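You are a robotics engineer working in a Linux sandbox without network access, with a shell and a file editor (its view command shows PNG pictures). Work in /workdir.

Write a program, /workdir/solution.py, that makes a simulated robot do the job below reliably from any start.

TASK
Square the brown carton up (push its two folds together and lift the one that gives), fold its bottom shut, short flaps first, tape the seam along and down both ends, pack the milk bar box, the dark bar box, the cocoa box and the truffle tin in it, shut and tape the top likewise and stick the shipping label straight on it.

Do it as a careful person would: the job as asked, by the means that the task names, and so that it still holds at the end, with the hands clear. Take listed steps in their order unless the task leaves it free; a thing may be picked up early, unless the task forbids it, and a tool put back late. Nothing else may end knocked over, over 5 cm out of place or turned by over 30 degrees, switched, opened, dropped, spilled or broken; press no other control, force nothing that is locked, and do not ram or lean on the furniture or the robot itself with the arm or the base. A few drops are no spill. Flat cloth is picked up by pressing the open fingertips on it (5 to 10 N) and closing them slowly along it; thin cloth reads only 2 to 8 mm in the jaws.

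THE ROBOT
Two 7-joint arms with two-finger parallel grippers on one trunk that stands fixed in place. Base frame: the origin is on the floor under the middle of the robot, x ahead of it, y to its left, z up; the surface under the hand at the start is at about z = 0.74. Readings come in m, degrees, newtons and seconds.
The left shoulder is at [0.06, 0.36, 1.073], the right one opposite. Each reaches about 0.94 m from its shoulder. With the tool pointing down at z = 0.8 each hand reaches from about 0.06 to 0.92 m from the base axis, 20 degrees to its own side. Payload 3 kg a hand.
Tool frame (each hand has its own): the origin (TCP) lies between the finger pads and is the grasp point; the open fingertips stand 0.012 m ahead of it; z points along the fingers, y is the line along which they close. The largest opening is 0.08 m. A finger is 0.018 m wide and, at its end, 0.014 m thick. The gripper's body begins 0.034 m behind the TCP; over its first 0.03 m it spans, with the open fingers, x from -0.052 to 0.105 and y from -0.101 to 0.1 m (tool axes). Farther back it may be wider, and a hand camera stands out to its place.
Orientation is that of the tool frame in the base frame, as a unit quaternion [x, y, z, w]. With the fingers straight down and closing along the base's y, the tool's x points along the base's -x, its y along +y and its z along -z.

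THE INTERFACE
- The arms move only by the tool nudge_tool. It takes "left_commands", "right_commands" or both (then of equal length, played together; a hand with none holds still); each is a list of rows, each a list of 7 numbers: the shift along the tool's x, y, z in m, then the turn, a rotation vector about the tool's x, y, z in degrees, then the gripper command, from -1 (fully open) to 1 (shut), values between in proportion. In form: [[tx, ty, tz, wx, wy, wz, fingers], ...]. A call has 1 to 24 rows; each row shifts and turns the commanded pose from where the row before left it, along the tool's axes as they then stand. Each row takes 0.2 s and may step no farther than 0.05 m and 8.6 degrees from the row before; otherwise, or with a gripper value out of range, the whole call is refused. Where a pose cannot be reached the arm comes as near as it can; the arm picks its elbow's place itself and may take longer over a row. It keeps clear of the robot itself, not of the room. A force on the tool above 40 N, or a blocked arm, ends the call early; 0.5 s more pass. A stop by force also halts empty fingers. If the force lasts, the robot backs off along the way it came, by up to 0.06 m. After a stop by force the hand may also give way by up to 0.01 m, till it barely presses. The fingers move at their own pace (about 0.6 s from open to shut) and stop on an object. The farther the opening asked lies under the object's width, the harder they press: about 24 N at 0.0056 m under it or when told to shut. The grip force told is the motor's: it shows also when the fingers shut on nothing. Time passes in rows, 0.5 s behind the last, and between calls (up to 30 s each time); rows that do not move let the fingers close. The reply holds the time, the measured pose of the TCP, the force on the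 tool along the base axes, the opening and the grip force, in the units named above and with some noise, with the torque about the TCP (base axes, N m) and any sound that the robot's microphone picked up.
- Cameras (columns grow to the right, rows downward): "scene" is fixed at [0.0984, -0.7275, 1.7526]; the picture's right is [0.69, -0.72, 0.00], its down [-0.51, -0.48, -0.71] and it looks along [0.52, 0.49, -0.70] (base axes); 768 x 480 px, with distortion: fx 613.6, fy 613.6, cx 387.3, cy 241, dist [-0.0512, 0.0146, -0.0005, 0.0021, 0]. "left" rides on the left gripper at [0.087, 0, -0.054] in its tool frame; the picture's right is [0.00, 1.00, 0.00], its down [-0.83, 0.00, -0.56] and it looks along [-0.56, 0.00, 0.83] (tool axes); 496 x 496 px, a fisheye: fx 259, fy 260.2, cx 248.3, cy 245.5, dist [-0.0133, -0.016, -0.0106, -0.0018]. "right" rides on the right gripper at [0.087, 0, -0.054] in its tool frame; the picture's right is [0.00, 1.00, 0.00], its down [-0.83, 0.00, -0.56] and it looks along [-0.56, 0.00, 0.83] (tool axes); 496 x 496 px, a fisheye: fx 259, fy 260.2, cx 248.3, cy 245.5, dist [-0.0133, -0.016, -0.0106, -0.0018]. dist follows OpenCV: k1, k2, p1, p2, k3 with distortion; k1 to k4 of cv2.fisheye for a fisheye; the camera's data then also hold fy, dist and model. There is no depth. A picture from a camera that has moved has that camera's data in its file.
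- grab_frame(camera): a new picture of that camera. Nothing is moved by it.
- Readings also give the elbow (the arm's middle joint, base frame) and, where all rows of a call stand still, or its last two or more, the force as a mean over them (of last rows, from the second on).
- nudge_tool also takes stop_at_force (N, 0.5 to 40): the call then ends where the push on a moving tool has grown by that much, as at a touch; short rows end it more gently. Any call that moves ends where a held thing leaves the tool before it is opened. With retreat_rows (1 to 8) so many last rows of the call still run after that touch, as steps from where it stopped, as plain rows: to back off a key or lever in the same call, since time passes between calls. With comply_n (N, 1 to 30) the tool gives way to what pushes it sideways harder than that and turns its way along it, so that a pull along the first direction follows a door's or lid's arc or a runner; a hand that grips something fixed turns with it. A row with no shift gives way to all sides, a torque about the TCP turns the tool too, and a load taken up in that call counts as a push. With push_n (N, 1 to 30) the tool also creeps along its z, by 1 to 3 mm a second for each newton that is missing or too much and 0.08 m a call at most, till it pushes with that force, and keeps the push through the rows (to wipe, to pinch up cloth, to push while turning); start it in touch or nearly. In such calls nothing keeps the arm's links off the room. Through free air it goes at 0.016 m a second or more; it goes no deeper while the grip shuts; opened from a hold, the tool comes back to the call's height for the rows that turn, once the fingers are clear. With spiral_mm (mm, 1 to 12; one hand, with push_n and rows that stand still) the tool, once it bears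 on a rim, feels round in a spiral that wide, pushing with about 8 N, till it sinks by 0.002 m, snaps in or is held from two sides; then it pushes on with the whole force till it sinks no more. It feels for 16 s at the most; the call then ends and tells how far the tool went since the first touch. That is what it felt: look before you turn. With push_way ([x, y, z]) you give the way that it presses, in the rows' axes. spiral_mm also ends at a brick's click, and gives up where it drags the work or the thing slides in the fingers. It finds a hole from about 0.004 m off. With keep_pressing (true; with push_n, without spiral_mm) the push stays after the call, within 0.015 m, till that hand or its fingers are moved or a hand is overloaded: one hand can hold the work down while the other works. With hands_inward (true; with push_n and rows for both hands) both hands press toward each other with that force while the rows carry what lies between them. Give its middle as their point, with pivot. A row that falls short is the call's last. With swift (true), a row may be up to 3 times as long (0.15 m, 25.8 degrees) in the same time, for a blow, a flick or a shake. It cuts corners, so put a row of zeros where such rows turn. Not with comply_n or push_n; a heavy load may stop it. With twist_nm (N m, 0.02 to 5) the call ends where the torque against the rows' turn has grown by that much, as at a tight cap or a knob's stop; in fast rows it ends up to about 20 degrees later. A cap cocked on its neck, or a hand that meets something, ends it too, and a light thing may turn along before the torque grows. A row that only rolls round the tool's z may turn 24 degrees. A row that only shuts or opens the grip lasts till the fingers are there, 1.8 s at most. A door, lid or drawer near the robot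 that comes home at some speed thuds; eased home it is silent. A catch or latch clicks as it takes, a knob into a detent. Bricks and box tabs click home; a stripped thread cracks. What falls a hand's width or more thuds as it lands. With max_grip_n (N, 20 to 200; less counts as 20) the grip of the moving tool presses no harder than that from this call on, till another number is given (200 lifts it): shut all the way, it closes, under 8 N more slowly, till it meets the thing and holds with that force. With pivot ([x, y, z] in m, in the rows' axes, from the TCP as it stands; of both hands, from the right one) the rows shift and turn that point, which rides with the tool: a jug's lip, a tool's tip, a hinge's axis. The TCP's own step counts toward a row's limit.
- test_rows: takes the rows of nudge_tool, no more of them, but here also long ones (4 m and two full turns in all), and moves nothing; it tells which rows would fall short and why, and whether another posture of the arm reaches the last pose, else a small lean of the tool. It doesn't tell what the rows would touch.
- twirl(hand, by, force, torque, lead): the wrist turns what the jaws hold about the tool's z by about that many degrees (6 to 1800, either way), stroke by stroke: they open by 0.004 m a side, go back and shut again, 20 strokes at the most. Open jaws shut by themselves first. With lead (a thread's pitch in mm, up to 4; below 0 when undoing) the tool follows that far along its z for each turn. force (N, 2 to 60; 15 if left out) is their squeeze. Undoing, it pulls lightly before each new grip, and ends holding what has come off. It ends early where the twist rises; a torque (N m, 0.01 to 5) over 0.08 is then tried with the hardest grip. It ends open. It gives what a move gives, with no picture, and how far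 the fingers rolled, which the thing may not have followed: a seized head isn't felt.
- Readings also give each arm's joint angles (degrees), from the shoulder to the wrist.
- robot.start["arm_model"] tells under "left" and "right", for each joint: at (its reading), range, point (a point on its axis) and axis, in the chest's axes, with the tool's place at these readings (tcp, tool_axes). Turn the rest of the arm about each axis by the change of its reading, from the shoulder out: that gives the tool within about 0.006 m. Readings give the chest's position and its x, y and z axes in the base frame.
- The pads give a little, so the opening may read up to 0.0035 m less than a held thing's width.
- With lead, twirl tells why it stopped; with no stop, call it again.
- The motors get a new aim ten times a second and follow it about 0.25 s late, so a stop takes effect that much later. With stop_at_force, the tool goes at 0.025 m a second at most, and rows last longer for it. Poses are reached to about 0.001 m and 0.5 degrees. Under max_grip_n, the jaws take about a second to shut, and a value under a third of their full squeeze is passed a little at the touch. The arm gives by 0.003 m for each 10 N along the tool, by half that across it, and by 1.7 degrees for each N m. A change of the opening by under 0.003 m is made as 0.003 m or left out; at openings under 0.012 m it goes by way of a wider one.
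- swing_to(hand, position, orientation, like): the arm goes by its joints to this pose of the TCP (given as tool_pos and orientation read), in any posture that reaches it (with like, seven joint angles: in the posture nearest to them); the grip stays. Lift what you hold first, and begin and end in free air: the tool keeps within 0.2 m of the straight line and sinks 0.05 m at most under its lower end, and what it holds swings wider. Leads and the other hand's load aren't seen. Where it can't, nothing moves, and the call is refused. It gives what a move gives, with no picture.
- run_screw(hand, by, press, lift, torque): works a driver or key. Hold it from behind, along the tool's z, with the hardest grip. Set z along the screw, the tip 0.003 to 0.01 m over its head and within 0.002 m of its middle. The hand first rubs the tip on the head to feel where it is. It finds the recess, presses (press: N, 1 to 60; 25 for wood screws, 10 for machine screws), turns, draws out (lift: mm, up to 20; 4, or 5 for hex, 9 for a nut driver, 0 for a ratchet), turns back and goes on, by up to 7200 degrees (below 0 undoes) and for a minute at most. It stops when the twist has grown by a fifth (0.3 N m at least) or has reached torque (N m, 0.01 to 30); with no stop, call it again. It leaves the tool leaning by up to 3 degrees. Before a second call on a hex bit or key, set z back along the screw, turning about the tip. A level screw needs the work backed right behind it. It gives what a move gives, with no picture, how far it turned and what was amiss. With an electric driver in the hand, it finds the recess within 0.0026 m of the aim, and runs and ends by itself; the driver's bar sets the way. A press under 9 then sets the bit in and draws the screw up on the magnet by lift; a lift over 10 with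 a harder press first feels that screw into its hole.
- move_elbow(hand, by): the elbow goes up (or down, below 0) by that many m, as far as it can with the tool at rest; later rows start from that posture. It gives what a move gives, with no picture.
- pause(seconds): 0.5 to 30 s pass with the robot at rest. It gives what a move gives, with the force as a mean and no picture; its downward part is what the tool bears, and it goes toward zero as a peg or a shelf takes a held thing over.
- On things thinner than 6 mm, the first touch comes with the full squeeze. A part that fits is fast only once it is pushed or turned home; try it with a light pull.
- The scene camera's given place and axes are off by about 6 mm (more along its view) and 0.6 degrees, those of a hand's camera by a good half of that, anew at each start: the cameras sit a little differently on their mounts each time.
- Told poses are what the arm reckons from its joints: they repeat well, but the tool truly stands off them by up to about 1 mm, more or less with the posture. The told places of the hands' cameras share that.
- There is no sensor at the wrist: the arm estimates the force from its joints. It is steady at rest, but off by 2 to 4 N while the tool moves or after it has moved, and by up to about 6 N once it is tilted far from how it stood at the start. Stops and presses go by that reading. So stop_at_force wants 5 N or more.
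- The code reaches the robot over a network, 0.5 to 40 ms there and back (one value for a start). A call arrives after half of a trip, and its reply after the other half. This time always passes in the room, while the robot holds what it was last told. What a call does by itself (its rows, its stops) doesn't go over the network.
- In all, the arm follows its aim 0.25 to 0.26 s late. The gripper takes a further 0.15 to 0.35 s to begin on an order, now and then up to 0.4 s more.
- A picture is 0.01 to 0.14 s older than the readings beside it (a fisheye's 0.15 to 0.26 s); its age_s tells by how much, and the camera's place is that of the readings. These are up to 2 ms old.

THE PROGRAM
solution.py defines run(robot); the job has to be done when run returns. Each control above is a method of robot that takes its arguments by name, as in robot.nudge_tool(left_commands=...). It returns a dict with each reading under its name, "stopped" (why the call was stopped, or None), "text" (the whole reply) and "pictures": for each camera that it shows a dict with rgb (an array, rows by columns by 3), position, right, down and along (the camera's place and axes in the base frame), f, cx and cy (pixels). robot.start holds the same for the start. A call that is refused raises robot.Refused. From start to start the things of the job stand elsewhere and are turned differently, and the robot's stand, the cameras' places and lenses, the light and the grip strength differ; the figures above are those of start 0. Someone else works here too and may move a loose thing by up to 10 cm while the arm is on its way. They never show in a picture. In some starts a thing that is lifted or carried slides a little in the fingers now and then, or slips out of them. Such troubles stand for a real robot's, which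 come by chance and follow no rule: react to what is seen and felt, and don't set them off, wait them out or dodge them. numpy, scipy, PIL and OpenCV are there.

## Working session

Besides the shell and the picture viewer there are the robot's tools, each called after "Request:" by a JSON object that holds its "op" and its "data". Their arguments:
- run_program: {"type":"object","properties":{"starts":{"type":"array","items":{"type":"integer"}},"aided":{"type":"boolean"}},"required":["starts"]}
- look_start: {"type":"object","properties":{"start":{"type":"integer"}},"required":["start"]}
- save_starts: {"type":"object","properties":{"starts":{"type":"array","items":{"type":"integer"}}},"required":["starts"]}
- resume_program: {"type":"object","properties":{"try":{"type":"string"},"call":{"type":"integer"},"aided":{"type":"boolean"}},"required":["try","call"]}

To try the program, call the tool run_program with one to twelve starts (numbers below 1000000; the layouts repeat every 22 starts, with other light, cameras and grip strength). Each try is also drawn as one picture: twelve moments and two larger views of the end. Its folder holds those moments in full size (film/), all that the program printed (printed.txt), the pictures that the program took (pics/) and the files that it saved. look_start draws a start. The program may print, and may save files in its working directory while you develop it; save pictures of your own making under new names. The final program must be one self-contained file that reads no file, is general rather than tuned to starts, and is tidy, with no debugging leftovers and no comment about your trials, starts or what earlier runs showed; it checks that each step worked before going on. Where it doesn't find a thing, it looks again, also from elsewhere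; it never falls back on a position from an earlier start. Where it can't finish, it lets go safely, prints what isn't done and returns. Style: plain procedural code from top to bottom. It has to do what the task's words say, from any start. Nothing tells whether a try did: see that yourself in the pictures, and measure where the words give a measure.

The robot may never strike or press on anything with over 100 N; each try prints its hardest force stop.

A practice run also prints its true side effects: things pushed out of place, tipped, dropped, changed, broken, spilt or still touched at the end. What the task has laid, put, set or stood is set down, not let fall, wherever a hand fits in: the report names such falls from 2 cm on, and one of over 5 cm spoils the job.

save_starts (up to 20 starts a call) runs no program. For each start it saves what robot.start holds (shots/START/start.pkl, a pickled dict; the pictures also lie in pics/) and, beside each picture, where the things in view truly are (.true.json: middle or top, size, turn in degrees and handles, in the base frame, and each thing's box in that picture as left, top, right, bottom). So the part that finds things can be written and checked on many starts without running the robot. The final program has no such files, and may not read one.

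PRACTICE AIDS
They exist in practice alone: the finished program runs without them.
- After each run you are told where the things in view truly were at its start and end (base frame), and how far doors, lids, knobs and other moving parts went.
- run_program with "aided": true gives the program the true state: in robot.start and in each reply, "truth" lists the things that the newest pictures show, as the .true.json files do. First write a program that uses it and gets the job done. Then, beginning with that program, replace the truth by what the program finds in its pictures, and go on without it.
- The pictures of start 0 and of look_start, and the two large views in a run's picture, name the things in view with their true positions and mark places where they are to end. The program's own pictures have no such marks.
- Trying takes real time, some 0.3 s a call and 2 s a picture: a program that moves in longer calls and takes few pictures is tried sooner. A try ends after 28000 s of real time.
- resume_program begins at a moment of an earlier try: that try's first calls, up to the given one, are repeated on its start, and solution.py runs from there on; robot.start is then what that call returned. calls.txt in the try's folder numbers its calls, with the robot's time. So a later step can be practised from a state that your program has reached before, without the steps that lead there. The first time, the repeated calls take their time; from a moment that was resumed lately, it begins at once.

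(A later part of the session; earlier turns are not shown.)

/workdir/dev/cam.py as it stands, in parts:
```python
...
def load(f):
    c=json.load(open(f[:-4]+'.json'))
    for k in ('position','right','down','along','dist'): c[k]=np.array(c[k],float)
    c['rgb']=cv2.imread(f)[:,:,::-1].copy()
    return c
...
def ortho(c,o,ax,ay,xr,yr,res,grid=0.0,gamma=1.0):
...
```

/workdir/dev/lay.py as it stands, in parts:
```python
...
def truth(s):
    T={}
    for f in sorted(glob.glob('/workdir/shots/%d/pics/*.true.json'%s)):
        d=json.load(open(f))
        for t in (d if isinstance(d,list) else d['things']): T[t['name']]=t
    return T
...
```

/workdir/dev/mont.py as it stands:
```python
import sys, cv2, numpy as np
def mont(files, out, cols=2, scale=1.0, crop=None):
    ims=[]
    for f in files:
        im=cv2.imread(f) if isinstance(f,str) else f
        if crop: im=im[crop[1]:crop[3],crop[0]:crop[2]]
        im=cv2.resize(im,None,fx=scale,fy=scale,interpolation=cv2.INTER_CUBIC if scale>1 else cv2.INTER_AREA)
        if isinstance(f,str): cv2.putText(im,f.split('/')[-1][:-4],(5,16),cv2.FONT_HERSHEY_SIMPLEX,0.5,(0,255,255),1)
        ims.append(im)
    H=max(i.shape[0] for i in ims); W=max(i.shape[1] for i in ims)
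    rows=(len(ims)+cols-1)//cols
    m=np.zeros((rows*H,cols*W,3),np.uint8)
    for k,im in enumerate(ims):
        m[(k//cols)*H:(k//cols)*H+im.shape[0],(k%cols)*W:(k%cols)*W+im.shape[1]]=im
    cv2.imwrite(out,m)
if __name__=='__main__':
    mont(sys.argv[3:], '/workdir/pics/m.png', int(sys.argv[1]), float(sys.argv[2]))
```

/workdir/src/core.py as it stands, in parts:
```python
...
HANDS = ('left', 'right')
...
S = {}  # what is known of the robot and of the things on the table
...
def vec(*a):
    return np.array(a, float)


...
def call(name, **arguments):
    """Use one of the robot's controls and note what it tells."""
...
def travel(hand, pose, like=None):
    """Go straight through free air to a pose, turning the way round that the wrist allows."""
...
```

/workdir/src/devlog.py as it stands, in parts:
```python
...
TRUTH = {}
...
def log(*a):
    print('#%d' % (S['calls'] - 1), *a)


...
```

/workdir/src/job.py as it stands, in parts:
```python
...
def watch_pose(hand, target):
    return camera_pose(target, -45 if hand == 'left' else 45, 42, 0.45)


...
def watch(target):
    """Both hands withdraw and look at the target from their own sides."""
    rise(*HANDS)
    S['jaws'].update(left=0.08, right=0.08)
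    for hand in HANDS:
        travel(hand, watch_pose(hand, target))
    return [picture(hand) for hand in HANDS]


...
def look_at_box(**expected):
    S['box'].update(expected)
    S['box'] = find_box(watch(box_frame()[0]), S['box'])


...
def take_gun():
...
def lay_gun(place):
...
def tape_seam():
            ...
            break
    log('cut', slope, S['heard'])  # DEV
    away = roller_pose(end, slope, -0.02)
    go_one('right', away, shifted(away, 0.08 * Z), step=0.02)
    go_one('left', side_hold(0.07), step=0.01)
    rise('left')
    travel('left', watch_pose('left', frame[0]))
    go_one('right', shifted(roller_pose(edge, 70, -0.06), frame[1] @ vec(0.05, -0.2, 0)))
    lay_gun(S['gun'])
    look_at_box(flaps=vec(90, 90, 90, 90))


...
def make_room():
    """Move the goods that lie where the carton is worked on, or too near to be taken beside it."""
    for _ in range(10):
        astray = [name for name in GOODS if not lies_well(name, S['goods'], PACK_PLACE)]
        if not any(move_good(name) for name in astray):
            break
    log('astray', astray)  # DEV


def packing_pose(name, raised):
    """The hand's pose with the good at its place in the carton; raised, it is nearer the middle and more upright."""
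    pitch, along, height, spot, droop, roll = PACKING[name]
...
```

```bash
cd /workdir; cat src/truthfind.py src/devlog.py src/devrun.py src/mk.py src/dry.py src/x1.py; cat dev/cam.py; ls runs | tail -30
```

```text
def picture(hand):
    return call('grab_frame', camera=hand)['pictures'][hand]


def calibrate(views):
    pass


def find_edges(view):
    return 0.575, 0.27


def find_flat(views):
    l, k = vec(*fresh('brown carton left wall')['centre']), vec(*fresh('brown carton back wall')['centre'])
    d = unit((l - k)[:2])
    return vec(*(k[:2] + d * 0.1499), math.degrees(math.atan2(-d[0], d[1])))


def fresh(name):
    if S['reply']['time_s'] - TRUTH[name]['t'] > 12:
        log('STALE', name)
    return TRUTH[name]


def find_lying(views, guess):
    t = fresh('brown carton')
    return vec(*t['centre'][:2], t['yaw'] + 90), TRUTH['brown carton left wall']['now']


def find_box(views, guess):
    t, k = fresh('brown carton'), fresh('brown carton back wall')
    c = (vec(*t['centre']) + vec(*k['centre'])) / 2
    log('carton', c, t['yaw'], t['tilt'], tflaps())
    return dict(guess, place=vec(c[0], c[1], (t['yaw'] + 90) % 180 - 90), a=180 - k['now'])


def find_good(views, name, guess=None):
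    t = fresh(name)
    return vec(*t['centre'][:2], t['yaw'])


def find_gun(views, guess=None):
    t = TRUTH['red tape gun']
    return vec(*t['centre'][:2], t['yaw'])


def find_label(views, guess=None):
    t = TRUTH['shipping label']
    return vec(*t['centre'][:2], (t['yaw'] + 180) % 180 - 90)

np.set_printoptions(precision=3, suppress=True, linewidth=170)
TRUTH = {}


def log_reply(r):
    for t in r.get('truth', []) or []:
        TRUTH[t['name']] = dict(t, t=S['reply']['time_s'])
    S['calls'] = S.get('calls', 0) + 1
    for l in r['text'].split('\n'):
        if 'out of reach' in l or l.startswith('stopped') or ('heard' in l and 'rip' not in l):
            print('   #%d >> %s' % (S['calls'] - 1, l[:150]))
    for h in HANDS:
        if h + '_joint angles' in r and 'model' in S:
            q = np.array(r[h + '_joint angles']); rg = S['model'][h]['range']
            m = np.minimum(q - rg[:, 0], rg[:, 1] - q)
            key = (h, int(np.argmin(m)), S.get('phase'))
            if m.min() < 6 and key not in S.setdefault('warned', set()):
                S['warned'].add(key); print('   #%d LIMIT' % (S['calls'] - 1), h, np.round(q).astype(int).tolist())


def log(*a):
    print('#%d' % (S['calls'] - 1), *a)


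def tflaps():
    t = S['reply']['time_s']
    sh = lambda n: ''.join('K' if w == 'back' else w[0].upper() for w in n.split()[2:4])
    return ' '.join('%s=%.0f' % (sh(n), v['now']) for n, v in sorted(TRUTH.items()) if 'now' in v and t - v['t'] < 3 and 'KW' != sh(n) != 'RW')


def dev(h, R=np.eye(3)):
    p, Q = S['aim'][h]
    return 'dp%s dr%s F%s g%.1f/%.0f' % (np.round(R.T @ (S['at'][h][0] - p) * 1000, 1), np.round(R.T @ Q @ turn_between(Q, S['at'][h][1]), 1), np.round(R.T @ reading(h, 'force')).astype(int), reading(h, 'finger_gap') * 1e3, reading(h, 'finger_force'))


def dev_run(steps):
    import pickle, traceback
    first = 0
    if RESUME:
        first, state = pickle.loads(RESUME)
        S.update(state['S']); TRUTH.update(state['T'])
    for i, step in enumerate(steps):
        if i < first or i >= LAST:
            continue
        S['phase'] = i
        keep = {k: v for k, v in S.items() if k not in ('robot', 'reply', 'at', 'model', 'warned')}
        pickle.dump((i, {'S': keep, 'T': TRUTH}), open('state%02d.pkl' % i, 'wb'))
        log('=== step', i, step.__name__, 't=%.0f' % S['reply']['time_s'])
        try:
            step()
        except Trouble:
            print(traceback.format_exc()[-700:])
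            picture('scene'); picture('left'); picture('right'); log(tflaps(), reading('left', 'joint angles'), reading('right', 'joint angles'))
            return
    keep = {k: v for k, v in S.items() if k not in ('robot', 'reply', 'at', 'model', 'warned')}
    pickle.dump((min(LAST, len(steps)), {'S': keep, 'T': TRUTH}), open('state%02d.pkl' % min(LAST, len(steps)), 'wb'))
"""mk.py truth|vision [last] [run step] [extra.py] : build solution.py"""
import sys,glob,pickle
a=sys.argv[1:]
extra=[x for x in a if x.endswith('.py')]; a=[x for x in a if not x.endswith('.py')]
last=int(a[1]) if len(a)>1 else 99
res=b''
if len(a)>3:
    f=glob.glob('/workdir/runs/%s*/**/state%02d.pkl'%(a[2],int(a[3])),recursive=True)[0]; res=open(f,'rb').read()
    print('resume',f.split('/')[3],'call',pickle.loads(res)[1]['S']['calls']-1)
m=pickle.load(open('/workdir/shots/11/start.pkl','rb'))['arm_model']
src=lambda n:open('/workdir/src/'+n).read()
s=src('core.py')+src('devlog.py')+src('truthfind.py' if a[0]=='truth' else 'vision.py')+src('job.py')+src('devrun.py')+''.join(src(x) for x in extra)+'\nLAST = %d\nRESUME = %r\nMODEL = %r\n'%(last,res,m)
open('/workdir/solution.py','w').write(s)
compile(s,'s','exec')
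"""kinematic dry run of solution.py"""
import sys,pickle,os,numpy as np,runpy,time
sys.path.insert(0,'/workdir/dev')
import kin,lay
from scipy.spatial.transform import Rotation as Rot
os.makedirs('/tmp/dry',exist_ok=True); os.chdir('/tmp/dry')
G={}; exec(compile(open('/workdir/solution.py').read(),'solution.py','exec'),G)
s=int(sys.argv[1]); st=pickle.load(open('/workdir/shots/%d/start.pkl'%s,'rb')); T=lay.truth(s)
T.setdefault('red tape gun',dict(name='red tape gun',centre=[0.78,-0.6,0.769],yaw=0))
T.setdefault('brown carton',dict(name='brown carton',centre=[0.72,-0.2,0.769],yaw=-90))
class R:
    class Refused(Exception): pass
    def __init__(s):
        s.q={h:np.array(st[h+'_joint angles']) for h in('left','right')}; s.p={h:(np.array(st[h+'_tool_pos']),Rot.from_quat(st[h+'_orientation']).as_matrix()) for h in s.q}
        s.g={h:0.08 for h in s.q}; s.t=0; s.start=dict(s.rep(),**{k:st[k] for k in('arm_model','chest position')},truth=list(T.values())); s.n=0
    def rep(s,text='heard: rip snap'):
        r=dict(stopped=None,text='heard: rip',time_s=s.t)
        for h in s.q: r.update({h+'_tool_pos':s.p[h][0].tolist(),h+'_orientation':Rot.from_matrix(s.p[h][1]).as_quat().tolist(),h+'_force':[0,0,0],h+'_wrist_torque':[0,0,0],h+'_finger_gap':s.g[h],h+'_finger_force':0,h+'_joint angles':s.q[h].tolist()})
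        return r
    def nudge_tool(s,**k):
        for h in s.q:
            for r in k.get(h+'_commands',[]):
                assert np.linalg.norm(r[:3])<=0.05 and np.linalg.norm(r[3:6])<=8.6
                p,Q=s.p[h]; s.p[h]=(p+Q@r[:3],Q@Rot.from_rotvec(np.radians(r[3:6])).as_matrix()); s.t+=0.2
                q,e=kin.ik(h,*s.p[h],s.q[h],it=30,margin=1); 
                if e>0.002: 
                    f=sys._getframe(1); n=[]
                    while f and len(n)<6: n.append('%s:%d'%(f.f_code.co_name,f.f_lineno)); f=f.f_back
                    n=[x for x in n if x.split(':')[0] not in('call','go','go_one','go_both')][:2]
                    if (h,n)!=getattr(s,'lastw',0): print('   !! short',h,'%.3f'%e,n,np.round(s.p[h][0],3),np.round(q).astype(int).tolist())
                    s.lastw=(h,n)
                s.q[h]=q; g=(1-r[6])*0.04
                if g==0:
                    names=[];f=sys._getframe(1)
                    while f: names.append(f.f_code.co_name); loc=f.f_locals if f.f_code.co_name=='take_good' else None; g=loc['width'] if loc else g; f=f.f_back
                    g=g or (0.022 if 'take_gun' in names else 0.0032)
                s.g[h]=g
        return s.rep()
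    def swing_to(s,hand,position,orientation,like): s.q[hand]=np.array(like); return s.rep()
    def pause(s,seconds): return s.rep()
    def grab_frame(s,camera): return dict(stopped=None,text='',pictures={camera:None})
flats=[0]
def ff(v):
    flats[0]+=1; t=T['brown carton']
    return np.array([*t['centre'][:2],t['yaw']+90]) if flats[0]<3 else G['FLAT_PLACE']
G.update(find_flat=ff,find_lying=lambda v,g:g,find_box=lambda v,g:g)
fg=G['find_good']; G['find_good']=lambda v,n,g=None: fg(v,n) if g is None else g
G['find_edges']=lambda v:EDG.get(s,(0.54,0.36))
EDG={8:(0.53,0.27),14:(0.53,0.33),2:(0.575,0.42)}
t=time.time(); G['run'](R()); print('cpu',time.time()-t)


def lab(tag, cams=('right',)):
    for c in cams: picture(c)
    t = TRUTH['shipping label']
    log(tag, t['centre'], t['yaw'], t['tilt'], t['foot_top_z'], t['size'], 'age%.0f' % (S['reply']['time_s'] - t['t']), dev('left'), S['heard']); S['heard'] = ''



def tilt_test():
    def clamp(angle, press=0.008, lift=0.0):
        frame = on(upright(S['box']['place'], TABLE + 0.052 + lift), (np.zeros(3), rot(Y, angle)))
        tilt = np.interp(angle, [20, 160], [25, -10])
        pair = []
        for side in (1, -1):
            z, x = -side * cos(tilt) * Y - sin(tilt) * Z, side * sin(tilt) * Y - cos(tilt) * Z
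            tip = vec(0, side * (0.0785 - press), 0.012) + 0.009 * np.sign(tilt) * x
            pair.append(on(frame, (tip - 0.012 * z, axes(z, np.cross(z, x)))))
        return pair
    wide = clamp(0, -0.03)
    for hand, pose, like in zip(HANDS, wide, ((18, 60, 13, 66, 61, 68, -119), (-9, 22, 2, 128, 89, 61, -147))):
        travel(hand, shifted(backed(pose, 0.02), 0.2 * Z), like=like)
    go_both(wide); go_both(clamp(0), step=0.004); go_both(clamp(0, lift=0.1), step=0.01)
    for a in (60, 120, 150):
        go_both(*[clamp(x, lift=0.1) for x in span(a - 60 if a < 150 else 120, a, 4)]); lab('tilt %d' % a, ('scene', 'left', 'right')); log(TRUTH['brown carton back top flap'])
import json, numpy as np, cv2
def load(f):
    c=json.load(open(f[:-4]+'.json'))
    for k in ('position','right','down','along','dist'): c[k]=np.array(c[k],float)
    c['rgb']=cv2.imread(f)[:,:,::-1].copy()
    return c
def project(c,P):
    d=np.asarray(P,float)-c['position']
    x,y,z=d@c['right'],d@c['down'],d@c['along']
    k=c['dist']
    if c['model']=='fisheye':
        r=np.hypot(x,y)+1e-12; t=np.arctan2(r,z); t2=t*t
        s=t*(1+t2*(k[0]+t2*(k[1]+t2*(k[2]+t2*k[3]))))/r
        u,v=x*s,y*s
        bad=t>1.25
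    else:
        bad=z<0.02; z=np.maximum(z,0.02)
        a,b=x/z,y/z; r2=a*a+b*b; s=1+r2*(k[0]+r2*(k[1]+r2*k[4]))
        u=a*s+2*k[2]*a*b+k[3]*(r2+2*a*a); v=b*s+k[2]*(r2+2*b*b)+2*k[3]*a*b
        bad=bad|(r2>2)
    return np.stack([np.where(bad,-1e3,c['f']*u+c['cx']),np.where(bad,-1e3,c['fy']*v+c['cy'])],-1)
def ray(c,uv):
    uv=np.asarray(uv,float)
    u=(uv[...,0]-c['cx'])/c['f']; v=(uv[...,1]-c['cy'])/c['fy']; k=c['dist']
    if c['model']=='fisheye':
        r=np.hypot(u,v)+1e-12; t=r.copy()
        for _ in range(12):
            t2=t*t; t=np.minimum(r/(1+t2*(k[0]+t2*(k[1]+t2*(k[2]+t2*k[3])))),1.4)
        x,y,z=np.sin(t)*u/r,np.sin(t)*v/r,np.cos(t)
    else:
        a,b=u.copy(),v.copy()
        for _ in range(10):
            r2=a*a+b*b; s=1+r2*(k[0]+r2*(k[1]+r2*k[4]))
            a,b=(u-2*k[2]*a*b-k[3]*(r2+2*a*a))/s,(v-k[2]*(r2+2*b*b)-2*k[3]*a*b)/s
        n=np.sqrt(a*a+b*b+1); x,y,z=a/n,b/n,1/n
    return x[...,None]*c['right']+y[...,None]*c['down']+z[...,None]*c['along']
def hit(c,uv,p0,n=(0,0,1)):
    d=ray(c,uv); n=np.array(n,float)
    t=((np.asarray(p0)-c['position'])@n)/(d@n)
    return c['position']+d*t[...,None]
def ortho(c,o,ax,ay,xr,yr,res,grid=0.0,gamma=1.0):
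    xs=np.arange(xr[0],xr[1],res); ys=np.arange(yr[1],yr[0],-res)
    P=np.asarray(o)+xs[None,:,None]*np.asarray(ax)+ys[:,None,None]*np.asarray(ay)
    uv=project(c,P).astype(np.float32)
    im=cv2.remap(c['rgb'],uv[...,0],uv[...,1],cv2.INTER_CUBIC)[:,:,::-1].copy()
    im=(255*(im/255.)**gamma).astype(np.uint8)
    if grid:
        ov=im.copy()
        for x in np.arange(np.ceil(xr[0]/grid),xr[1]/grid)*grid:
            u=int(round((x-xr[0])/res)); cv2.line(ov,(u,0),(u,im.shape[0]),(255,255,0),1)
            cv2.putText(im,'%d'%round(x*1000),(u+1,12),cv2.FONT_HERSHEY_SIMPLEX,0.4,(0,255,255),1);cv2.putText(ov,'%d'%round(x*1000),(u+1,12),cv2.FONT_HERSHEY_SIMPLEX,0.4,(0,255,255),1)
        for y in np.arange(np.ceil(yr[0]/grid),yr[1]/grid)*grid:
            v=int(round((yr[1]-y)/res)); cv2.line(ov,(0,v),(im.shape[1],v),(255,255,0),1)
            cv2.putText(im,'%d'%round(y*1000),(1,v-2),cv2.FONT_HERSHEY_SIMPLEX,0.4,(0,255,255),1);cv2.putText(ov,'%d'%round(y*1000),(1,v-2),cv2.FONT_HERSHEY_SIMPLEX,0.4,(0,255,255),1)
        im=cv2.addWeighted(im,0.7,ov,0.3,0)
    return im
def tri(cs,uvs):
    A=np.zeros((3,3));b=np.zeros(3)
    for c,uv in zip(cs,uvs):
        d=ray(c,np.array(uv,float)); Q=np.eye(3)-np.outer(d,d); A+=Q; b+=Q@c['position']
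    return np.linalg.solve(A,b)
030_start11
031_start11
032_start11
033_start11
034_start11
035_start11
036_start11
037_start11
038_start11
039_start11
040_start11
041_start11
042_start11
043_start11
044_start11
045_start3
046_start3
047_start3
048_start3
049_start3
050_start3
051_start3
052_start3
053_start3
054_start3
055_start3
056_start3
057_start3
058_start3
059_start3
```

```bash
cd /workdir; cat dev/lay.py; python3 - <<'E'
import sys; sys.path.insert(0,'dev')
import lay, numpy as np
for s in range(20):
    T=lay.truth(s)
    g=T.get('red tape gun'); c=T.get('brown carton'); l=T.get('shipping label')
    f=lambda t: None if t is None else (np.round(t['centre'][:2],3).tolist(), round(t['yaw']))
    print(s,'gun',f(g),'flat',f(c),'label',f(l))
print(sorted(T))
E
ls runs/054_start3 runs/054_start3/pics | head -60; cat dev/sv.py
```

```text
import json,glob,numpy as np,cv2,math
def truth(s):
    T={}
    for f in sorted(glob.glob('/workdir/shots/%d/pics/*.true.json'%s)):
        d=json.load(open(f))
        for t in (d if isinstance(d,list) else d['things']): T[t['name']]=t
    return T
if __name__=='__main__':
    tiles=[]
    for s in range(20):
        T=truth(s); im=np.full((250,400,3),255,np.uint8)
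        px=lambda p:(int((0.45-p[1])*320),int((1.1-p[0])*320))
        def rect(c,l,w,yaw,col):
            a=math.radians(yaw); e=np.array([math.cos(a),math.sin(a)]); n=np.array([-e[1],e[0]]); c=np.array(c[:2])
            cv2.polylines(im,[np.array([px(c+e*l/2*i+n*w/2*j) for i,j in((1,1),(1,-1),(-1,-1),(-1,1))])],True,col,1,cv2.LINE_AA)
        for n,col in(('milk bar box',(0,160,0)),('dark bar box',(200,0,0)),('cocoa box',(0,130,255))):
            if n in T: rect(T[n]['centre'],.09,.052,T[n]['yaw'],col)
        if 'truffle tin' in T: cv2.circle(im,px(T['truffle tin']['centre']),9,(0,0,220),1)
        for n in T:
            if 'feeder' in n: rect(T[n]['centre'],T[n]['size'][0],T[n]['size'][1],T[n]['yaw'],(0,0,0))
        t=T.get('shipping label')
        if t: rect(t['centre'],.076,.114,t['yaw'],(160,0,160)); a=math.radians(t['yaw']+90); rect(np.array(t['centre'][:2])+0.026*np.array([math.cos(a),math.sin(a)]),.118,.12,t['yaw'],(0,0,0))
        t=T.get('brown carton',dict(centre=[9,9],yaw=0)); a=math.radians(t['yaw']); rect(np.array(t['centre'][:2])+0.075*np.array([math.cos(a),math.sin(a)]),.37,.254,t['yaw'],(40,90,140))
        t=T.get('red tape gun')
        if t: rect(t['centre'],.307,.125,t['yaw'],(0,0,150))
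        rect((0.68,-0.2),.227,.157,-20,(170,170,170))
        cv2.line(im,px((.53,.45)),px((.53,-.8)),(0,0,0),1); cv2.putText(im,str(s),(4,20),0,.6,(0,0,0),1); im[:,-1]=0; im[-1]=0
        tiles.append(im[:205])
    cv2.imwrite('/workdir/pics/m.png',np.vstack([np.hstack(tiles[i:i+4]) for i in range(0,20,4)]))
0 gun None flat None label ([0.88, 0.1], -90)
1 gun None flat ([0.734, -0.224], -109) label ([0.832, 0.075], -92)
2 gun None flat ([0.699, -0.081], -69) label ([0.915, 0.199], -74)
3 gun None flat ([0.738, -0.21], -83) label ([0.869, 0.136], -94)
4 gun None flat ([0.692, -0.07], -80) label ([0.927, 0.165], -89)
5 gun None flat None label ([0.88, 0.0], -90)
6 gun ([0.76, -0.475], 3) flat ([0.726, -0.138], -97) label ([0.888, 0.114], -103)
7 gun None flat ([0.66, -0.052], -94) label ([0.891, 0.073], -84)
8 gun None flat ([0.664, -0.25], -61) label ([0.91, -0.05], -101)
9 gun None flat ([0.709, -0.14], -67) label ([0.925, 0.176], -101)
10 gun None flat ([0.674, -0.276], -73) label ([0.849, -0.039], -99)
11 gun ([0.819, -0.595], -14) flat ([0.724, -0.2], -84) label ([0.909, 0.049], -90)
12 gun None flat ([0.732, -0.157], -94) label ([0.88, 0.1], -90)
13 gun None flat None label ([0.875, 0.068], -121)
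14 gun None flat ([0.672, -0.282], -57) label ([0.863, 0.006], -106)
15 gun None flat ([0.733, -0.249], -105) label ([0.858, -0.004], -89)
16 gun None flat ([0.667, -0.185], -88) label ([0.904, 0.036], -104)
17 gun None flat ([0.746, -0.183], -103) label ([0.876, 0.06], -92)
18 gun None flat ([0.758, -0.193], -103) label ([0.9, 0.054], -100)
19 gun None flat ([0.73, -0.175], -90) label ([0.88, 0.05], -90)
['brown carton', 'brown carton back bottom flap', 'brown carton back top flap', 'brown carton back wall', 'brown carton front bottom flap', 'brown carton front top flap', 'brown carton inside', 'brown carton left bottom flap', 'brown carton left top flap', 'brown carton left wall', 'cocoa box', 'dark bar box', 'milk bar box', 'shipping label', 'truffle tin']
runs/054_start3:
calls.txt
film
film.png
pics
printed.txt
solution.py
state17.pkl
state18.pkl

runs/054_start3/pics:
454_right.json
454_right.png
457_right.json
457_right.png
471_right.json
471_right.png
472_scene.json
472_scene.png
501_left.json
501_left.png
502_right.json
502_right.png
523_left.json
523_left.png
524_right.json
524_right.png
import mont,glob,cv2,sys
run=sys.argv[1]; sel=sys.argv[2]; box=[int(a) for a in sys.argv[3:6]] or [220,100,330]
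f=[x for x in sorted(glob.glob('/workdir/runs/%s*/pics/*.png'%run),key=lambda x:int(x.split('/')[-1].split('_')[0]))]
f=[f[int(i)] for i in sel.split(',') if i] if ',' in sel else f[-int(sel):]
n=len(f); ims=[]
for x in f:
    im=cv2.imread(x)
    if 'scene' in x: im=im[box[1]:box[1]+box[2],box[0]:box[0]+box[2]]
    im=cv2.resize(im,(400,400),interpolation=cv2.INTER_AREA if im.shape[0]>400 else cv2.INTER_CUBIC)
    cv2.putText(im,x.split('/')[-1][:-4],(5,16),cv2.FONT_HERSHEY_SIMPLEX,0.5,(0,255,255),1)
    ims.append(im)
mont.mont(ims,'/workdir/pics/m.png',min(n,3) if n!=4 else 2)
```

```bash
cd /workdir; for r in 045 046 047 048 049 050 051 052 053; do echo $r $(ls runs/${r}_start3/pics | grep png | sed 's/.png//' | tr '\n' ' '); done; cd dev; python3 sv.py 046 0,1,2,3,4,5,6,7, ; cat mont.py
```

```text
045 000_left 000_right 000_scene 004_right
046 000_left 000_right 000_scene 004_right 007_right 009_right 011_right 014_left 016_left 019_left 021_left 026_left 041_left 045_left 060_left 064_left 078_left 083_left 084_right 093_left 094_right 104_left 105_right 114_left 115_right 116_scene 117_left 118_right
047 079_left 084_left 085_right 094_left 095_right 114_left 115_right 124_scene 125_left 126_right
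048 080_left 084_left 085_right 095_left 096_right 115_left 116_right 133_left 134_right 157_left 158_right 171_left 172_right 187_scene 188_left 189_right
049 173_right 190_left 191_right 194_right 208_right 209_scene 241_left 242_right 265_left 266_right 283_left 284_right 300_left 301_right 304_scene 305_left 306_right
050 286_right 302_left 303_right 314_left 315_right 317_left 321_left 328_left 332_left 336_left 337_right 339_left 344_left 348_scene 349_left 350_right
051 287_right 303_left 304_right 314_left 315_right 318_left 322_left 329_left 332_left 337_left 338_right 340_left 345_left 349_scene 350_left 351_right
052 339_right 341_left 346_left 356_left 359_left 363_left 364_right 366_left 371_left 381_left 384_left 388_left 389_right 391_left 395_left 399_scene 400_left 401_right
053 340_right 342_left 346_left 356_left 359_left 363_left 364_right 366_left 370_left 380_left 383_left 387_left 388_right 390_left 393_left 403_left 406_left 410_left 411_right 422_left 423_right 435_left 436_right 452_left 453_right 456_right 469_right 470_scene 485_scene 486_left 487_right
import sys, cv2, numpy as np
def mont(files, out, cols=2, scale=1.0, crop=None):
    ims=[]
    for f in files:
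        im=cv2.imread(f) if isinstance(f,str) else f
        if crop: im=im[crop[1]:crop[3],crop[0]:crop[2]]
        im=cv2.resize(im,None,fx=scale,fy=scale,interpolation=cv2.INTER_CUBIC if scale>1 else cv2.INTER_AREA)
        if isinstance(f,str): cv2.putText(im,f.split('/')[-1][:-4],(5,16),cv2.FONT_HERSHEY_SIMPLEX,0.5,(0,255,255),1)
        ims.append(im)
    H=max(i.shape[0] for i in ims); W=max(i.shape[1] for i in ims)
    rows=(len(ims)+cols-1)//cols
    m=np.zeros((rows*H,cols*W,3),np.uint8)
    for k,im in enumerate(ims):
        m[(k//cols)*H:(k//cols)*H+im.shape[0],(k%cols)*W:(k%cols)*W+im.shape[1]]=im
    cv2.imwrite(out,m)
if __name__=='__main__':
    mont(sys.argv[3:], '/workdir/pics/m.png', int(sys.argv[1]), float(sys.argv[2]))
```

View /workdir/pics/m.png

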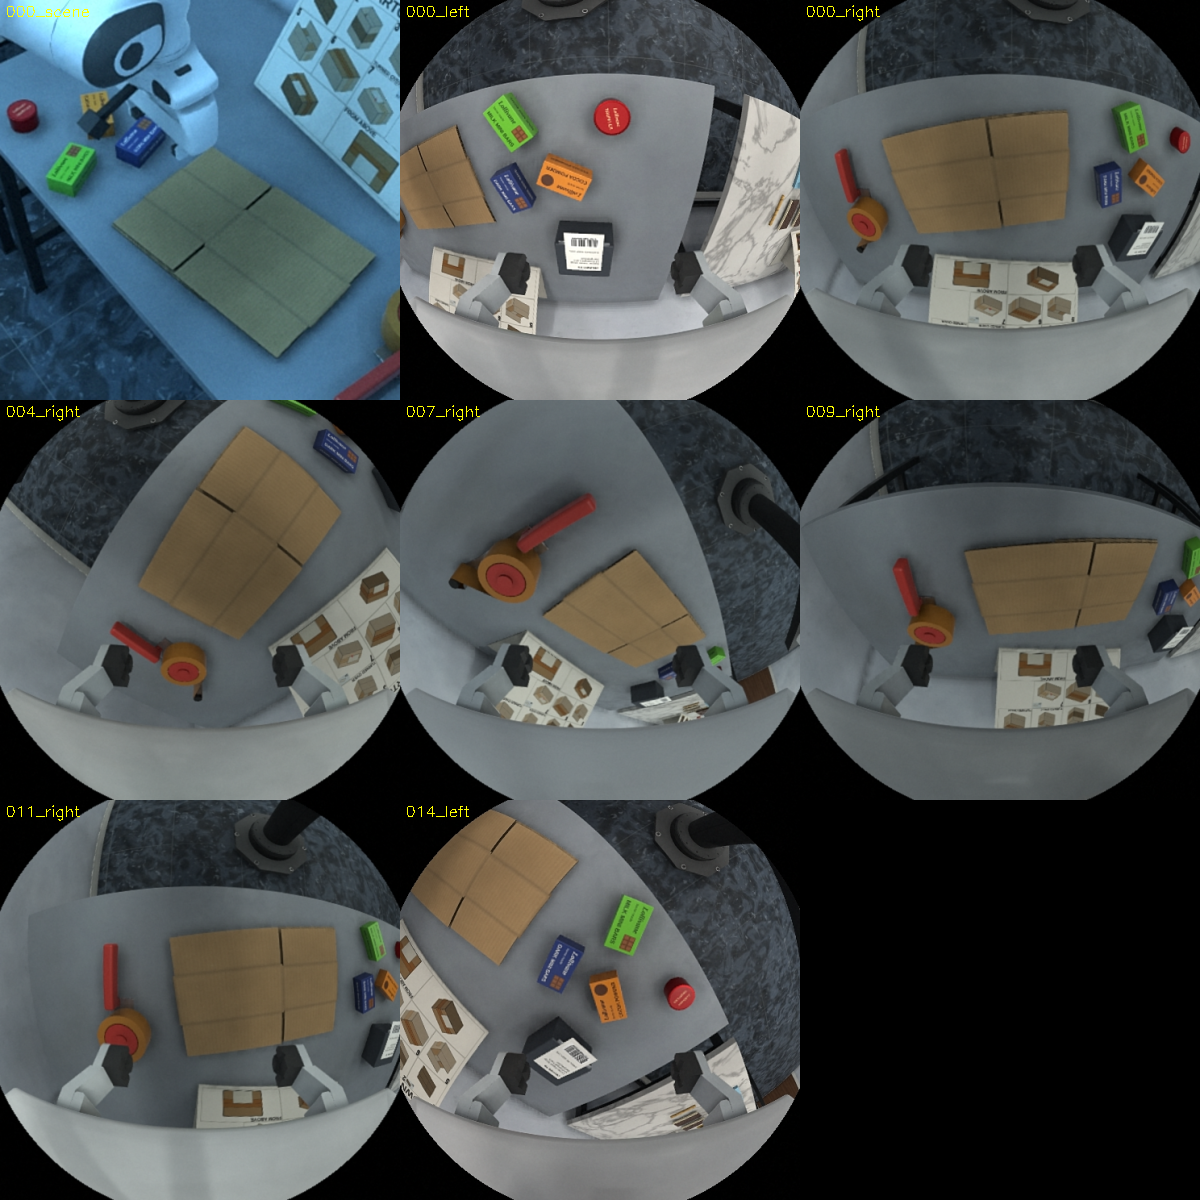

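```bash
cd /workdir/dev; python3 - <<'E'
import cam,cv2,numpy as np,glob
ims=[]
for s in range(20):
    c=cam.load('/workdir/shots/%d/pics/000_right.png'%s)
    im=cam.ortho(c,(0,0,0.74),(0,-1,0),(1,0,0),(0.1,1.2),(0.42,1.05),0.0037,grid=0.2,gamma=0.7)
    cv2.putText(im,str(s),(140,30),0,0.7,(0,0,255),2); ims.append(im)
import mont; mont.mont(ims,'/workdir/pics/m.png',4)
E
```

```text
(no output)
```

View /workdir/pics/m.png

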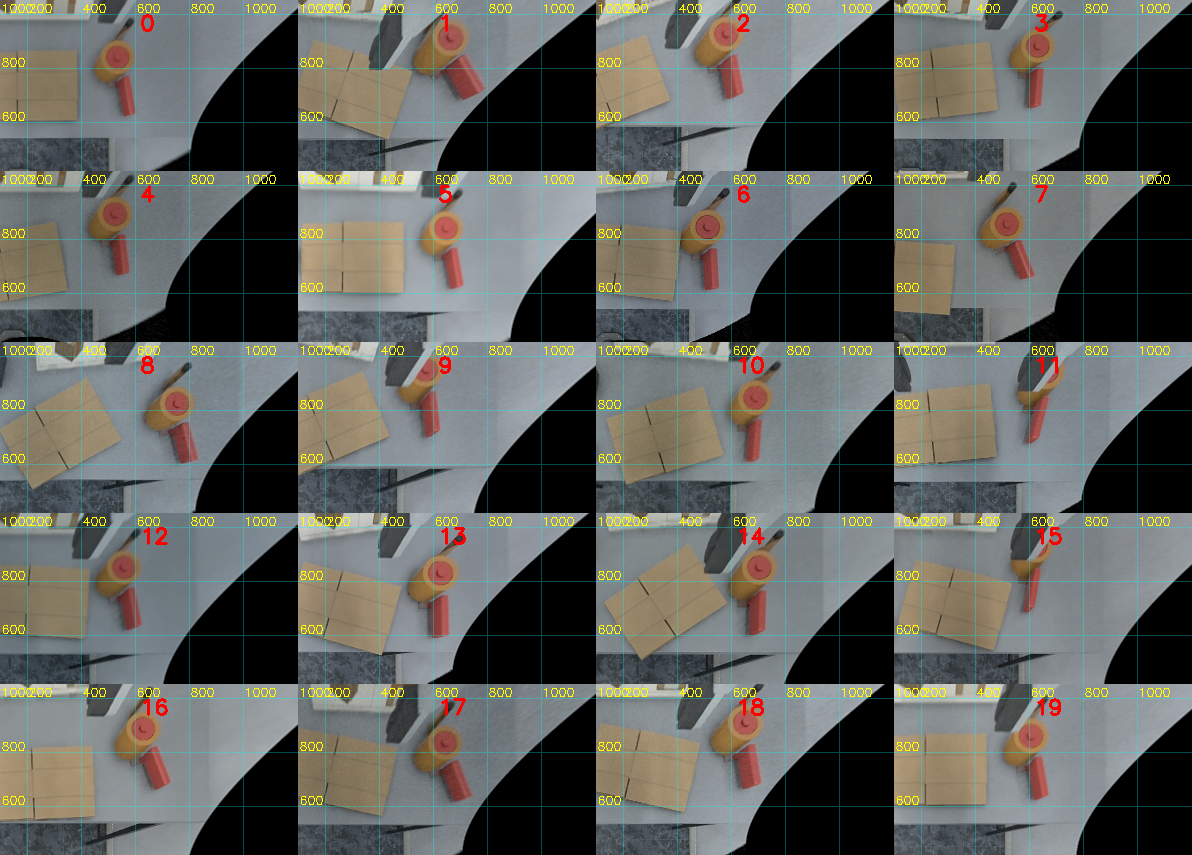

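```bash
cd /workdir; grep -o "'name': 'red tape gun', 'centre': [^]]*]" -r runs/05[34]*/printed.txt | head -3; grep -n "gun" runs/049_start3/printed.txt | cut -c1-300 | head; cat runs/053_start3/printed.txt | cut -c1-200 | tail -50
```

```text
runs/053_start3/printed.txt:'name': 'red tape gun', 'centre': [0.854, -0.245, 0.948]
runs/054_start3/printed.txt:'name': 'red tape gun', 'centre': [0.85, -0.249, 0.941]
4:#160 gun grip dp[-0.1  0.2  0.2] dr[-0.1  0.2 -0.2] F[1 0 0] g22.0/33
6:#171 KB=90 FB=90 FT=1 LB=90 LT=-0 LW=87 RB=90 {'name': 'red tape gun', 'centre': [0.851, -0.25, 1.014], 'size': [0.307, 0.125, 0.058], 'yaw': -15.0, 'tilt': 90, 'foot_top_z': [0.851, 1.178], 'handles': [[0.816, -0.24, 1.102]], 't': 318.0} [ 0.849 -0.251  1.013]
#288 === step 11 <lambda> t=526
#303 placed dark bar box True dp[ 0.8 -0.3  0.4] dr[0.2 0.2 0.1] F[-1 -2  0] g51.8/33 [0.588, -0.147, 0.782] 22 KB=90 KT=-28 FB=90 FT=-38 LB=90 LW=88 RB=90 RT=-46
#306     [0.588, -0.144, 0.765] 0
#311 carton [ 0.642 -0.166  0.792] 142.0 90 KT=-28 FB=90 FT=-38 LT=-41 LW=88 RB=90 RT=-44
#311 === step 12 <lambda> t=564
#326 placed cocoa box True dp[ 1.3 -0.7  0.2] dr[-0.3  0.1  0.1] F[-1 -1  0] g50.8/34 [0.633, -0.18, 0.778] 24 KB=90 KT=-28 FB=90 FT=-38 LB=90 LT=-41 LW=88 RB=90
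#329     [0.635, -0.177, 0.762] 0
#334 carton [ 0.642 -0.166  0.792] 142.0 90 KT=-28 FB=90 FT=-38 LT=-41 LW=88 RB=90 RT=-44
#334 === step 13 <lambda> t=604
#348 placed truffle tin True dp[ 0.9 -1.3  0.4] dr[-0.1  0.2  0. ] F[-1 -2  1] g56.1/33 [0.638, -0.173, 0.798] 0 KB=90 KT=-28 FB=90 FT=-38 LB=90 LT=-41 LW=88 RB=90
#351     [0.638, -0.173, 0.798] 0
#356 carton [ 0.642 -0.166  0.792] 142.0 90 KT=-28 FB=90 FT=-38 LT=-41 LW=88 RB=90 RT=-44
#356 === step 14 fold_short_flaps t=641
#367 carton [ 0.642 -0.165  0.792] 141.0 90 KB=90 KT=-28 FB=90 FT=-38 LB=90 LT=65 LW=88 RB=90 RT=63
#367 === step 15 bring_back t=664
#380 carton [ 0.686 -0.199  0.792] 163.0 90 KB=90 KT=-28 FT=-37 LB=90 LT=65 LW=88 RB=90 RT=63
#380 === step 16 fold_long_flaps t=684
#396 carton [ 0.686 -0.2    0.792] 163.0 90 KB=90 KT=50 FT=41 LB=90 LT=88 LW=88 RB=90 RT=89
#396 === step 17 tape_seam t=716
#401 gun grip dp[4.1 2.2 2.3] dr[0.1 0.1 0.2] F[2 2 0] g22.0/33
#409 hold dp[ 1.3 -3.2  5. ] dr[-0.4 -0.3  0.1] F[0 0 8] g30.4/1
#412 KB=90 KT=90 FT=90 LB=90 LT=90 LW=88 RB=90 RT=90 {'name': 'red tape gun', 'centre': [0.854, -0.245, 0.948], 'size': [0.307, 0.125, 0.058], 'yaw': -15.0, 'tilt': 90, 'foot_top_z': [0.784, 1.111], '
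#414   roll -0.048 press 0.0090 dp[3.7 2.2 4.2] dr[ 0.3 -1.3  0. ] F[ 2  3 -8] g22.0/33 False
#415   roll -0.026 press 0.0090 dp[3.9 2.4 3.8] dr[ 0.1 -1.2 -0. ] F[ 3  4 -9] g22.0/33 False
#417   roll -0.006 press 0.0120 dp[2.6 1.6 3.2] dr[ 0.  -0.8 -0. ] F[ 1  3 -7] g22.0/33 False
Traceback (most recent call last):
  File "solution.py", line 1023, in dev_run
    step()
    ~~~~^^
  File "solution.py", line 668, in tape_seam
    press = roll_on(start + 0.005, end - 0.005, 70, press, 0.012, 0.0015)
  File "solution.py", line 630, in roll_on
    raise Trouble('the tape does not stick')
<run_path>.Trouble: the tape does not stick

#429 KT=90 FT=90 LT=90 LW=88 RT=90 [ 52.1  45.3  -8.3  91.1 -16.9  22.5  44.9] [-26.4  29.2  30.6 104.4  81.9  53.4  32. ]
```

```bash
cd /workdir; python3 - <<'E'
import re
p='src/job.py'; s=open(p).read()
s=s.replace("""    for hand in HANDS:
        travel(hand, watch_pose(hand, target))
    return""","""    for hand in sorted(HANDS, key=lambda hand: abs(S['aim'][hand][0][1] - target[1])):
        travel(hand, watch_pose(hand, target))
    return""")
s=s.replace("""    log('astray', astray)  # DEV
""","""    log('astray', astray)  # DEV
    if S['gun'][1] > -0.575:
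        take_gun()
        lay_gun(vec(S['gun'][0], -0.63, 0))
""")
s=s.replace("""    lay_gun(S['gun'])
    look_at_box(flaps=vec(90, 90, 90, 90))""","""    lay_gun(S['gun_home'] if S['box']['floored'] else S['gun'])
    look_at_box(flaps=vec(90, 90, 90, 90))""")
open(p,'w').write(s)
p='src/truthfind.py'; s=open(p).read()
s+='''

def recorded(f):
    def g(*a):
        import pickle
        r = f(*a)
        with open('rec.pkl', 'ab') as fh:
            pickle.dump(dict(f=f.__name__, args=a, result=r, truth=dict(TRUTH), t=S['reply']['time_s'], call=S['calls'] - 1, phase=S.get('phase'),
                             state={k: v for k, v in S.items() if k in ('box', 'goods', 'gun', 'label', 'flat', 'edges', 'jaws', 'at')}), fh)
        return r
    return g


calibrate, find_edges, find_flat, find_lying, find_box, find_good, find_gun, find_label = map(
    recorded, (calibrate, find_edges, find_flat, find_lying, find_box, find_good, find_gun, find_label))
'''
s=s.replace("""    return call('grab_frame', camera=hand)['pictures'][hand]
""","""    view = call('grab_frame', camera=hand)['pictures'][hand]
    return view and dict(view, hand=hand, tool=S['at'].get(hand), jaws=S['jaws'].get(hand))
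""")
open(p,'w').write(s)
E
python3 src/mk.py truth 99 054 18 x1.py
```

```text
resume 054_start3 call 463
```

Request:
{"op": "resume_program", "data": {"try": "054_start3", "call": 463, "aided": true}}

```text
start 3: the program ran to its end; ended at 916 s after 51 calls; force stops 1, the hardest at 40 N; side effects: none; picture: runs/060_start3/film.png
truly, at the start (base frame, m): brown carton middle [0.738, -0.21, 0.742], turned -83.0 degrees; milk bar box middle [0.61, 0.017, 0.758], turned 29.0 degrees; brown carton inside top [0.694, -0.216, 0.818], turned -83.0 degrees; dark bar box middle [0.746, -0.005, 0.758], turned 20.0 degrees; cocoa box middle [0.723, 0.105, 0.758], turned -116.0 degrees; truffle tin middle [0.61, 0.19, 0.758], turned 12.0 degrees; shipping label middle [0.869, 0.136, 0.815], turned -94.0 degrees; brown carton left bottom flap middle [0.649, -0.186, 0.748], turned to 0.0 degrees (shut 90.0, open 0.0); brown carton front bottom flap middle [0.65, -0.222, 0.742], turned to 0.0 degrees (shut 90.0, open 0.0); brown carton left wall middle [0.734, -0.176, 0.748], turned to 2.0 degrees (shut 90.0, open 0.0); brown carton back bottom flap middle [0.669, -0.37, 0.751], turned to 0.0 degrees (shut 90.0, open 0.0); brown carton back wall middle [0.757, -0.359, 0.751], turned to 178.0 degrees (shut 90.0, open 0.0); brown carton right bottom flap middle [0.677, -0.405, 0.744], turned to -0.0 degrees (shut 90.0, open 0.0); brown carton left top flap middle [0.818, -0.165, 0.748], turned to 0.0 degrees (shut 90.0, open 0.0); brown carton right wall middle [0.762, -0.394, 0.744], turned to 2.0 degrees (shut 90.0, open 0.0); brown carton front top flap middle [0.826, -0.199, 0.742], turned to 0.0 degrees (shut 90.0, open 0.0)
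truly, at the end (base frame, m): brown carton middle [0.668, -0.273, 0.792], turned 163.0 degrees; shipping label middle [0.702, -0.167, 0.845], turned -108.0 degrees; brown carton back wall middle [0.708, -0.124, 0.792], turned to 92.5 degrees (shut 90.0, open 0.0); brown carton front top flap middle [0.68, -0.236, 0.843], turned to 90.2 degrees (shut 90.0, open 0.0); brown carton back top flap middle [0.697, -0.161, 0.843], turned to 90.2 degrees (shut 90.0, open 0.0); brown carton back bottom flap middle [0.697, -0.161, 0.742], turned to 90.0 degrees (shut 90.0, open 0.0); brown carton left top flap middle [0.758, -0.222, 0.839], turned to 89.9 degrees (shut 90.0, open 0.0); brown carton right wall middle [0.582, -0.165, 0.792], turned to 87.5 degrees (shut 90.0, open 0.0); brown carton left wall middle [0.795, -0.232, 0.792], turned to 87.5 degrees (shut 90.0, open 0.0); label feeder middle [0.895, 0.134, 0.777], turned -94.0 degrees; red tape gun middle [0.809, -0.584, 0.769], turned -4.0 degrees; carton leaflet middle [1.099, -0.225, 0.873], turned -96.0 degrees
truly, parts that move: brown carton left bottom flap turns from 90 (shut) to 0 (open) degrees: 0 at the start, 0 to 0 on the way, 0 at the end; brown carton front bottom flap turns from 90 (shut) to 0 (open) degrees: 0 at the start, 0 to 0 on the way, 0 at the end; brown carton left wall turns from 90 (shut) to 0 (open) degrees: 2 at the start, 2 to 87.5 on the way, 87.5 at the end; brown carton back bottom flap turns from 90 (shut) to 0 (open) degrees: 0 at the start, 0 to 90 on the way, 90 at the end; brown carton back wall turns from 90 (shut) to 0 (open) degrees: 178 at the start, 92.5 to 178 on the way, 92.5 at the end; brown carton right bottom flap turns from 90 (shut) to 0 (open) degrees: -0 at the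 start, -0 to -0 on the way, -0 at the end; brown carton left top flap turns from 90 (shut) to 0 (open) degrees: 0 at the start, 0 to 90 on the way, 89.9 at the end; brown carton right wall turns from 90 (shut) to 0 (open) degrees: 2 at the start, 2 to 87.5 on the way, 87.5 at the end
#484 back [0.702, -0.167, 0.846] -108.0 2 [0.845, 0.847] [0.076, 0.114, 0.0] age0 dp[-0.6 -1.1  1. ] dr[-0.2 -0.1 -0.3] F[ 0 -1  1] g20.1/0 
#486 off [0.702, -0.167, 0.846] -108.0 2 [0.845, 0.847] [0.076, 0.114, 0.0] age0 dp[-0.5 -1.2  0.7] dr[-0.2  0.1 -0.3] F[ 1 -1  0] g20.1/0 
#490 left away [0.702, -0.167, 0.846] -108.0 2 [0.845, 0.847] [0.076, 0.114, 0.0] age0 dp[0. 0. 0.] dr[0. 0. 0.] F[-1  0  0] g20.1/0 
#492 right away [0.702, -0.167, 0.845] -108.0 0 [0.845, 0.845] [0.076, 0.114, 0.0] age0 dp[ 0.2  0.1 -0.4] dr[ 0.1  0.1 -0.2] F[ 0  0 -1] g20.1/0 
#494 dab 0.028 [0.702, -0.167, 0.845] -108.0 0 [0.845, 0.845] [0.076, 0.114, 0.0] age0 dp[ 0.2  0.1 -0.3] dr[ 0.1 -0.  -0.2] F[-1  0 -2] g20.1/0 
#496 dab 0.010 [0.702, -0.167, 0.845] -108.0 0 [0.845, 0.845] [0.076, 0.114, 0.0] age0 dp[ 0.2  0.1 -0.3] dr[ 0.1 -0.  -0.2] F[-1 -1 -2] g20.1/0 
#498 dab -0.009 [0.702, -0.167, 0.845] -108.0 0 [0.845, 0.845] [0.076, 0.114, 0.0] age0 dp[ 0.1  0.1 -0.3] dr[ 0.1 -0.  -0.2] F[-1  0 -2] g20.1/0 
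#500 dab -0.027 [0.702, -0.167, 0.845] -108.0 0 [0.845, 0.845] [0.076, 0.114, 0.0] age0 dp[ 0.2  0.1 -0.3] dr[ 0.1 -0.  -0.2] F[-1 -1 -1] g20.1/0 
#502 dab -0.046 [0.702, -0.167, 0.845] -108.0 0 [0.845, 0.845] [0.076, 0.114, 0.0] age0 dp[ 0.2  0.1 -0.4] dr[ 0.1 -0.  -0.2] F[-1  0  0] g20.1/0 
#507 carton [ 0.688 -0.199  0.792] 163.0 90 KT=90 FT=90 LT=90 LW=88 RT=90
#508 end [0.702, -0.167, 0.845] -108.0 0 [0.845, 0.845] [0.076, 0.114, 0.0] age0 dp[0. 0. 0.] dr[0. 0. 0.] F[0 0 1] g80.0/0 
   #511 >> stopped in row 5 (left hand): the force on the tool passed its limit at 40 N (the readings are from after the stop); the commanded pose is now the mea
  ~~~~^^
  File "solution.py", line 1041, in stick_label
    lab('end'); tilt_test()  # DEV
                ~~~~~~~~~^^
  File "solution.py", line 1140, in tilt_test
    go_both(wide); go_both(clamp(0), step=0.004); go_both(clamp(0, lift=0.1), step=0.01)
    ~~~~~~~^^^^^^
  File "solution.py", line 190, in go_both
    return go([pair[0] for pair in pairs], [pair[1] for pair in pairs], **options)
  File "solution.py", line 176, in go
    raise Trouble('a move was stopped: %s' % reply['stopped'])
<run_path>.Trouble: a move was stopped: stopped in row 5 (left hand): the force on the tool passed its limit at 40 N (the readings are from after the stop); the commanded pose is now the measured one

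#514 KB=90 KT=90 FT=90 LT=90 LW=88 RT=90 [  18.    72.8    7.9   52.4   63.7   69.  -119.6] [ -13.6   38.9    3.5  113.6   81.1   63.5 -148.8]
```

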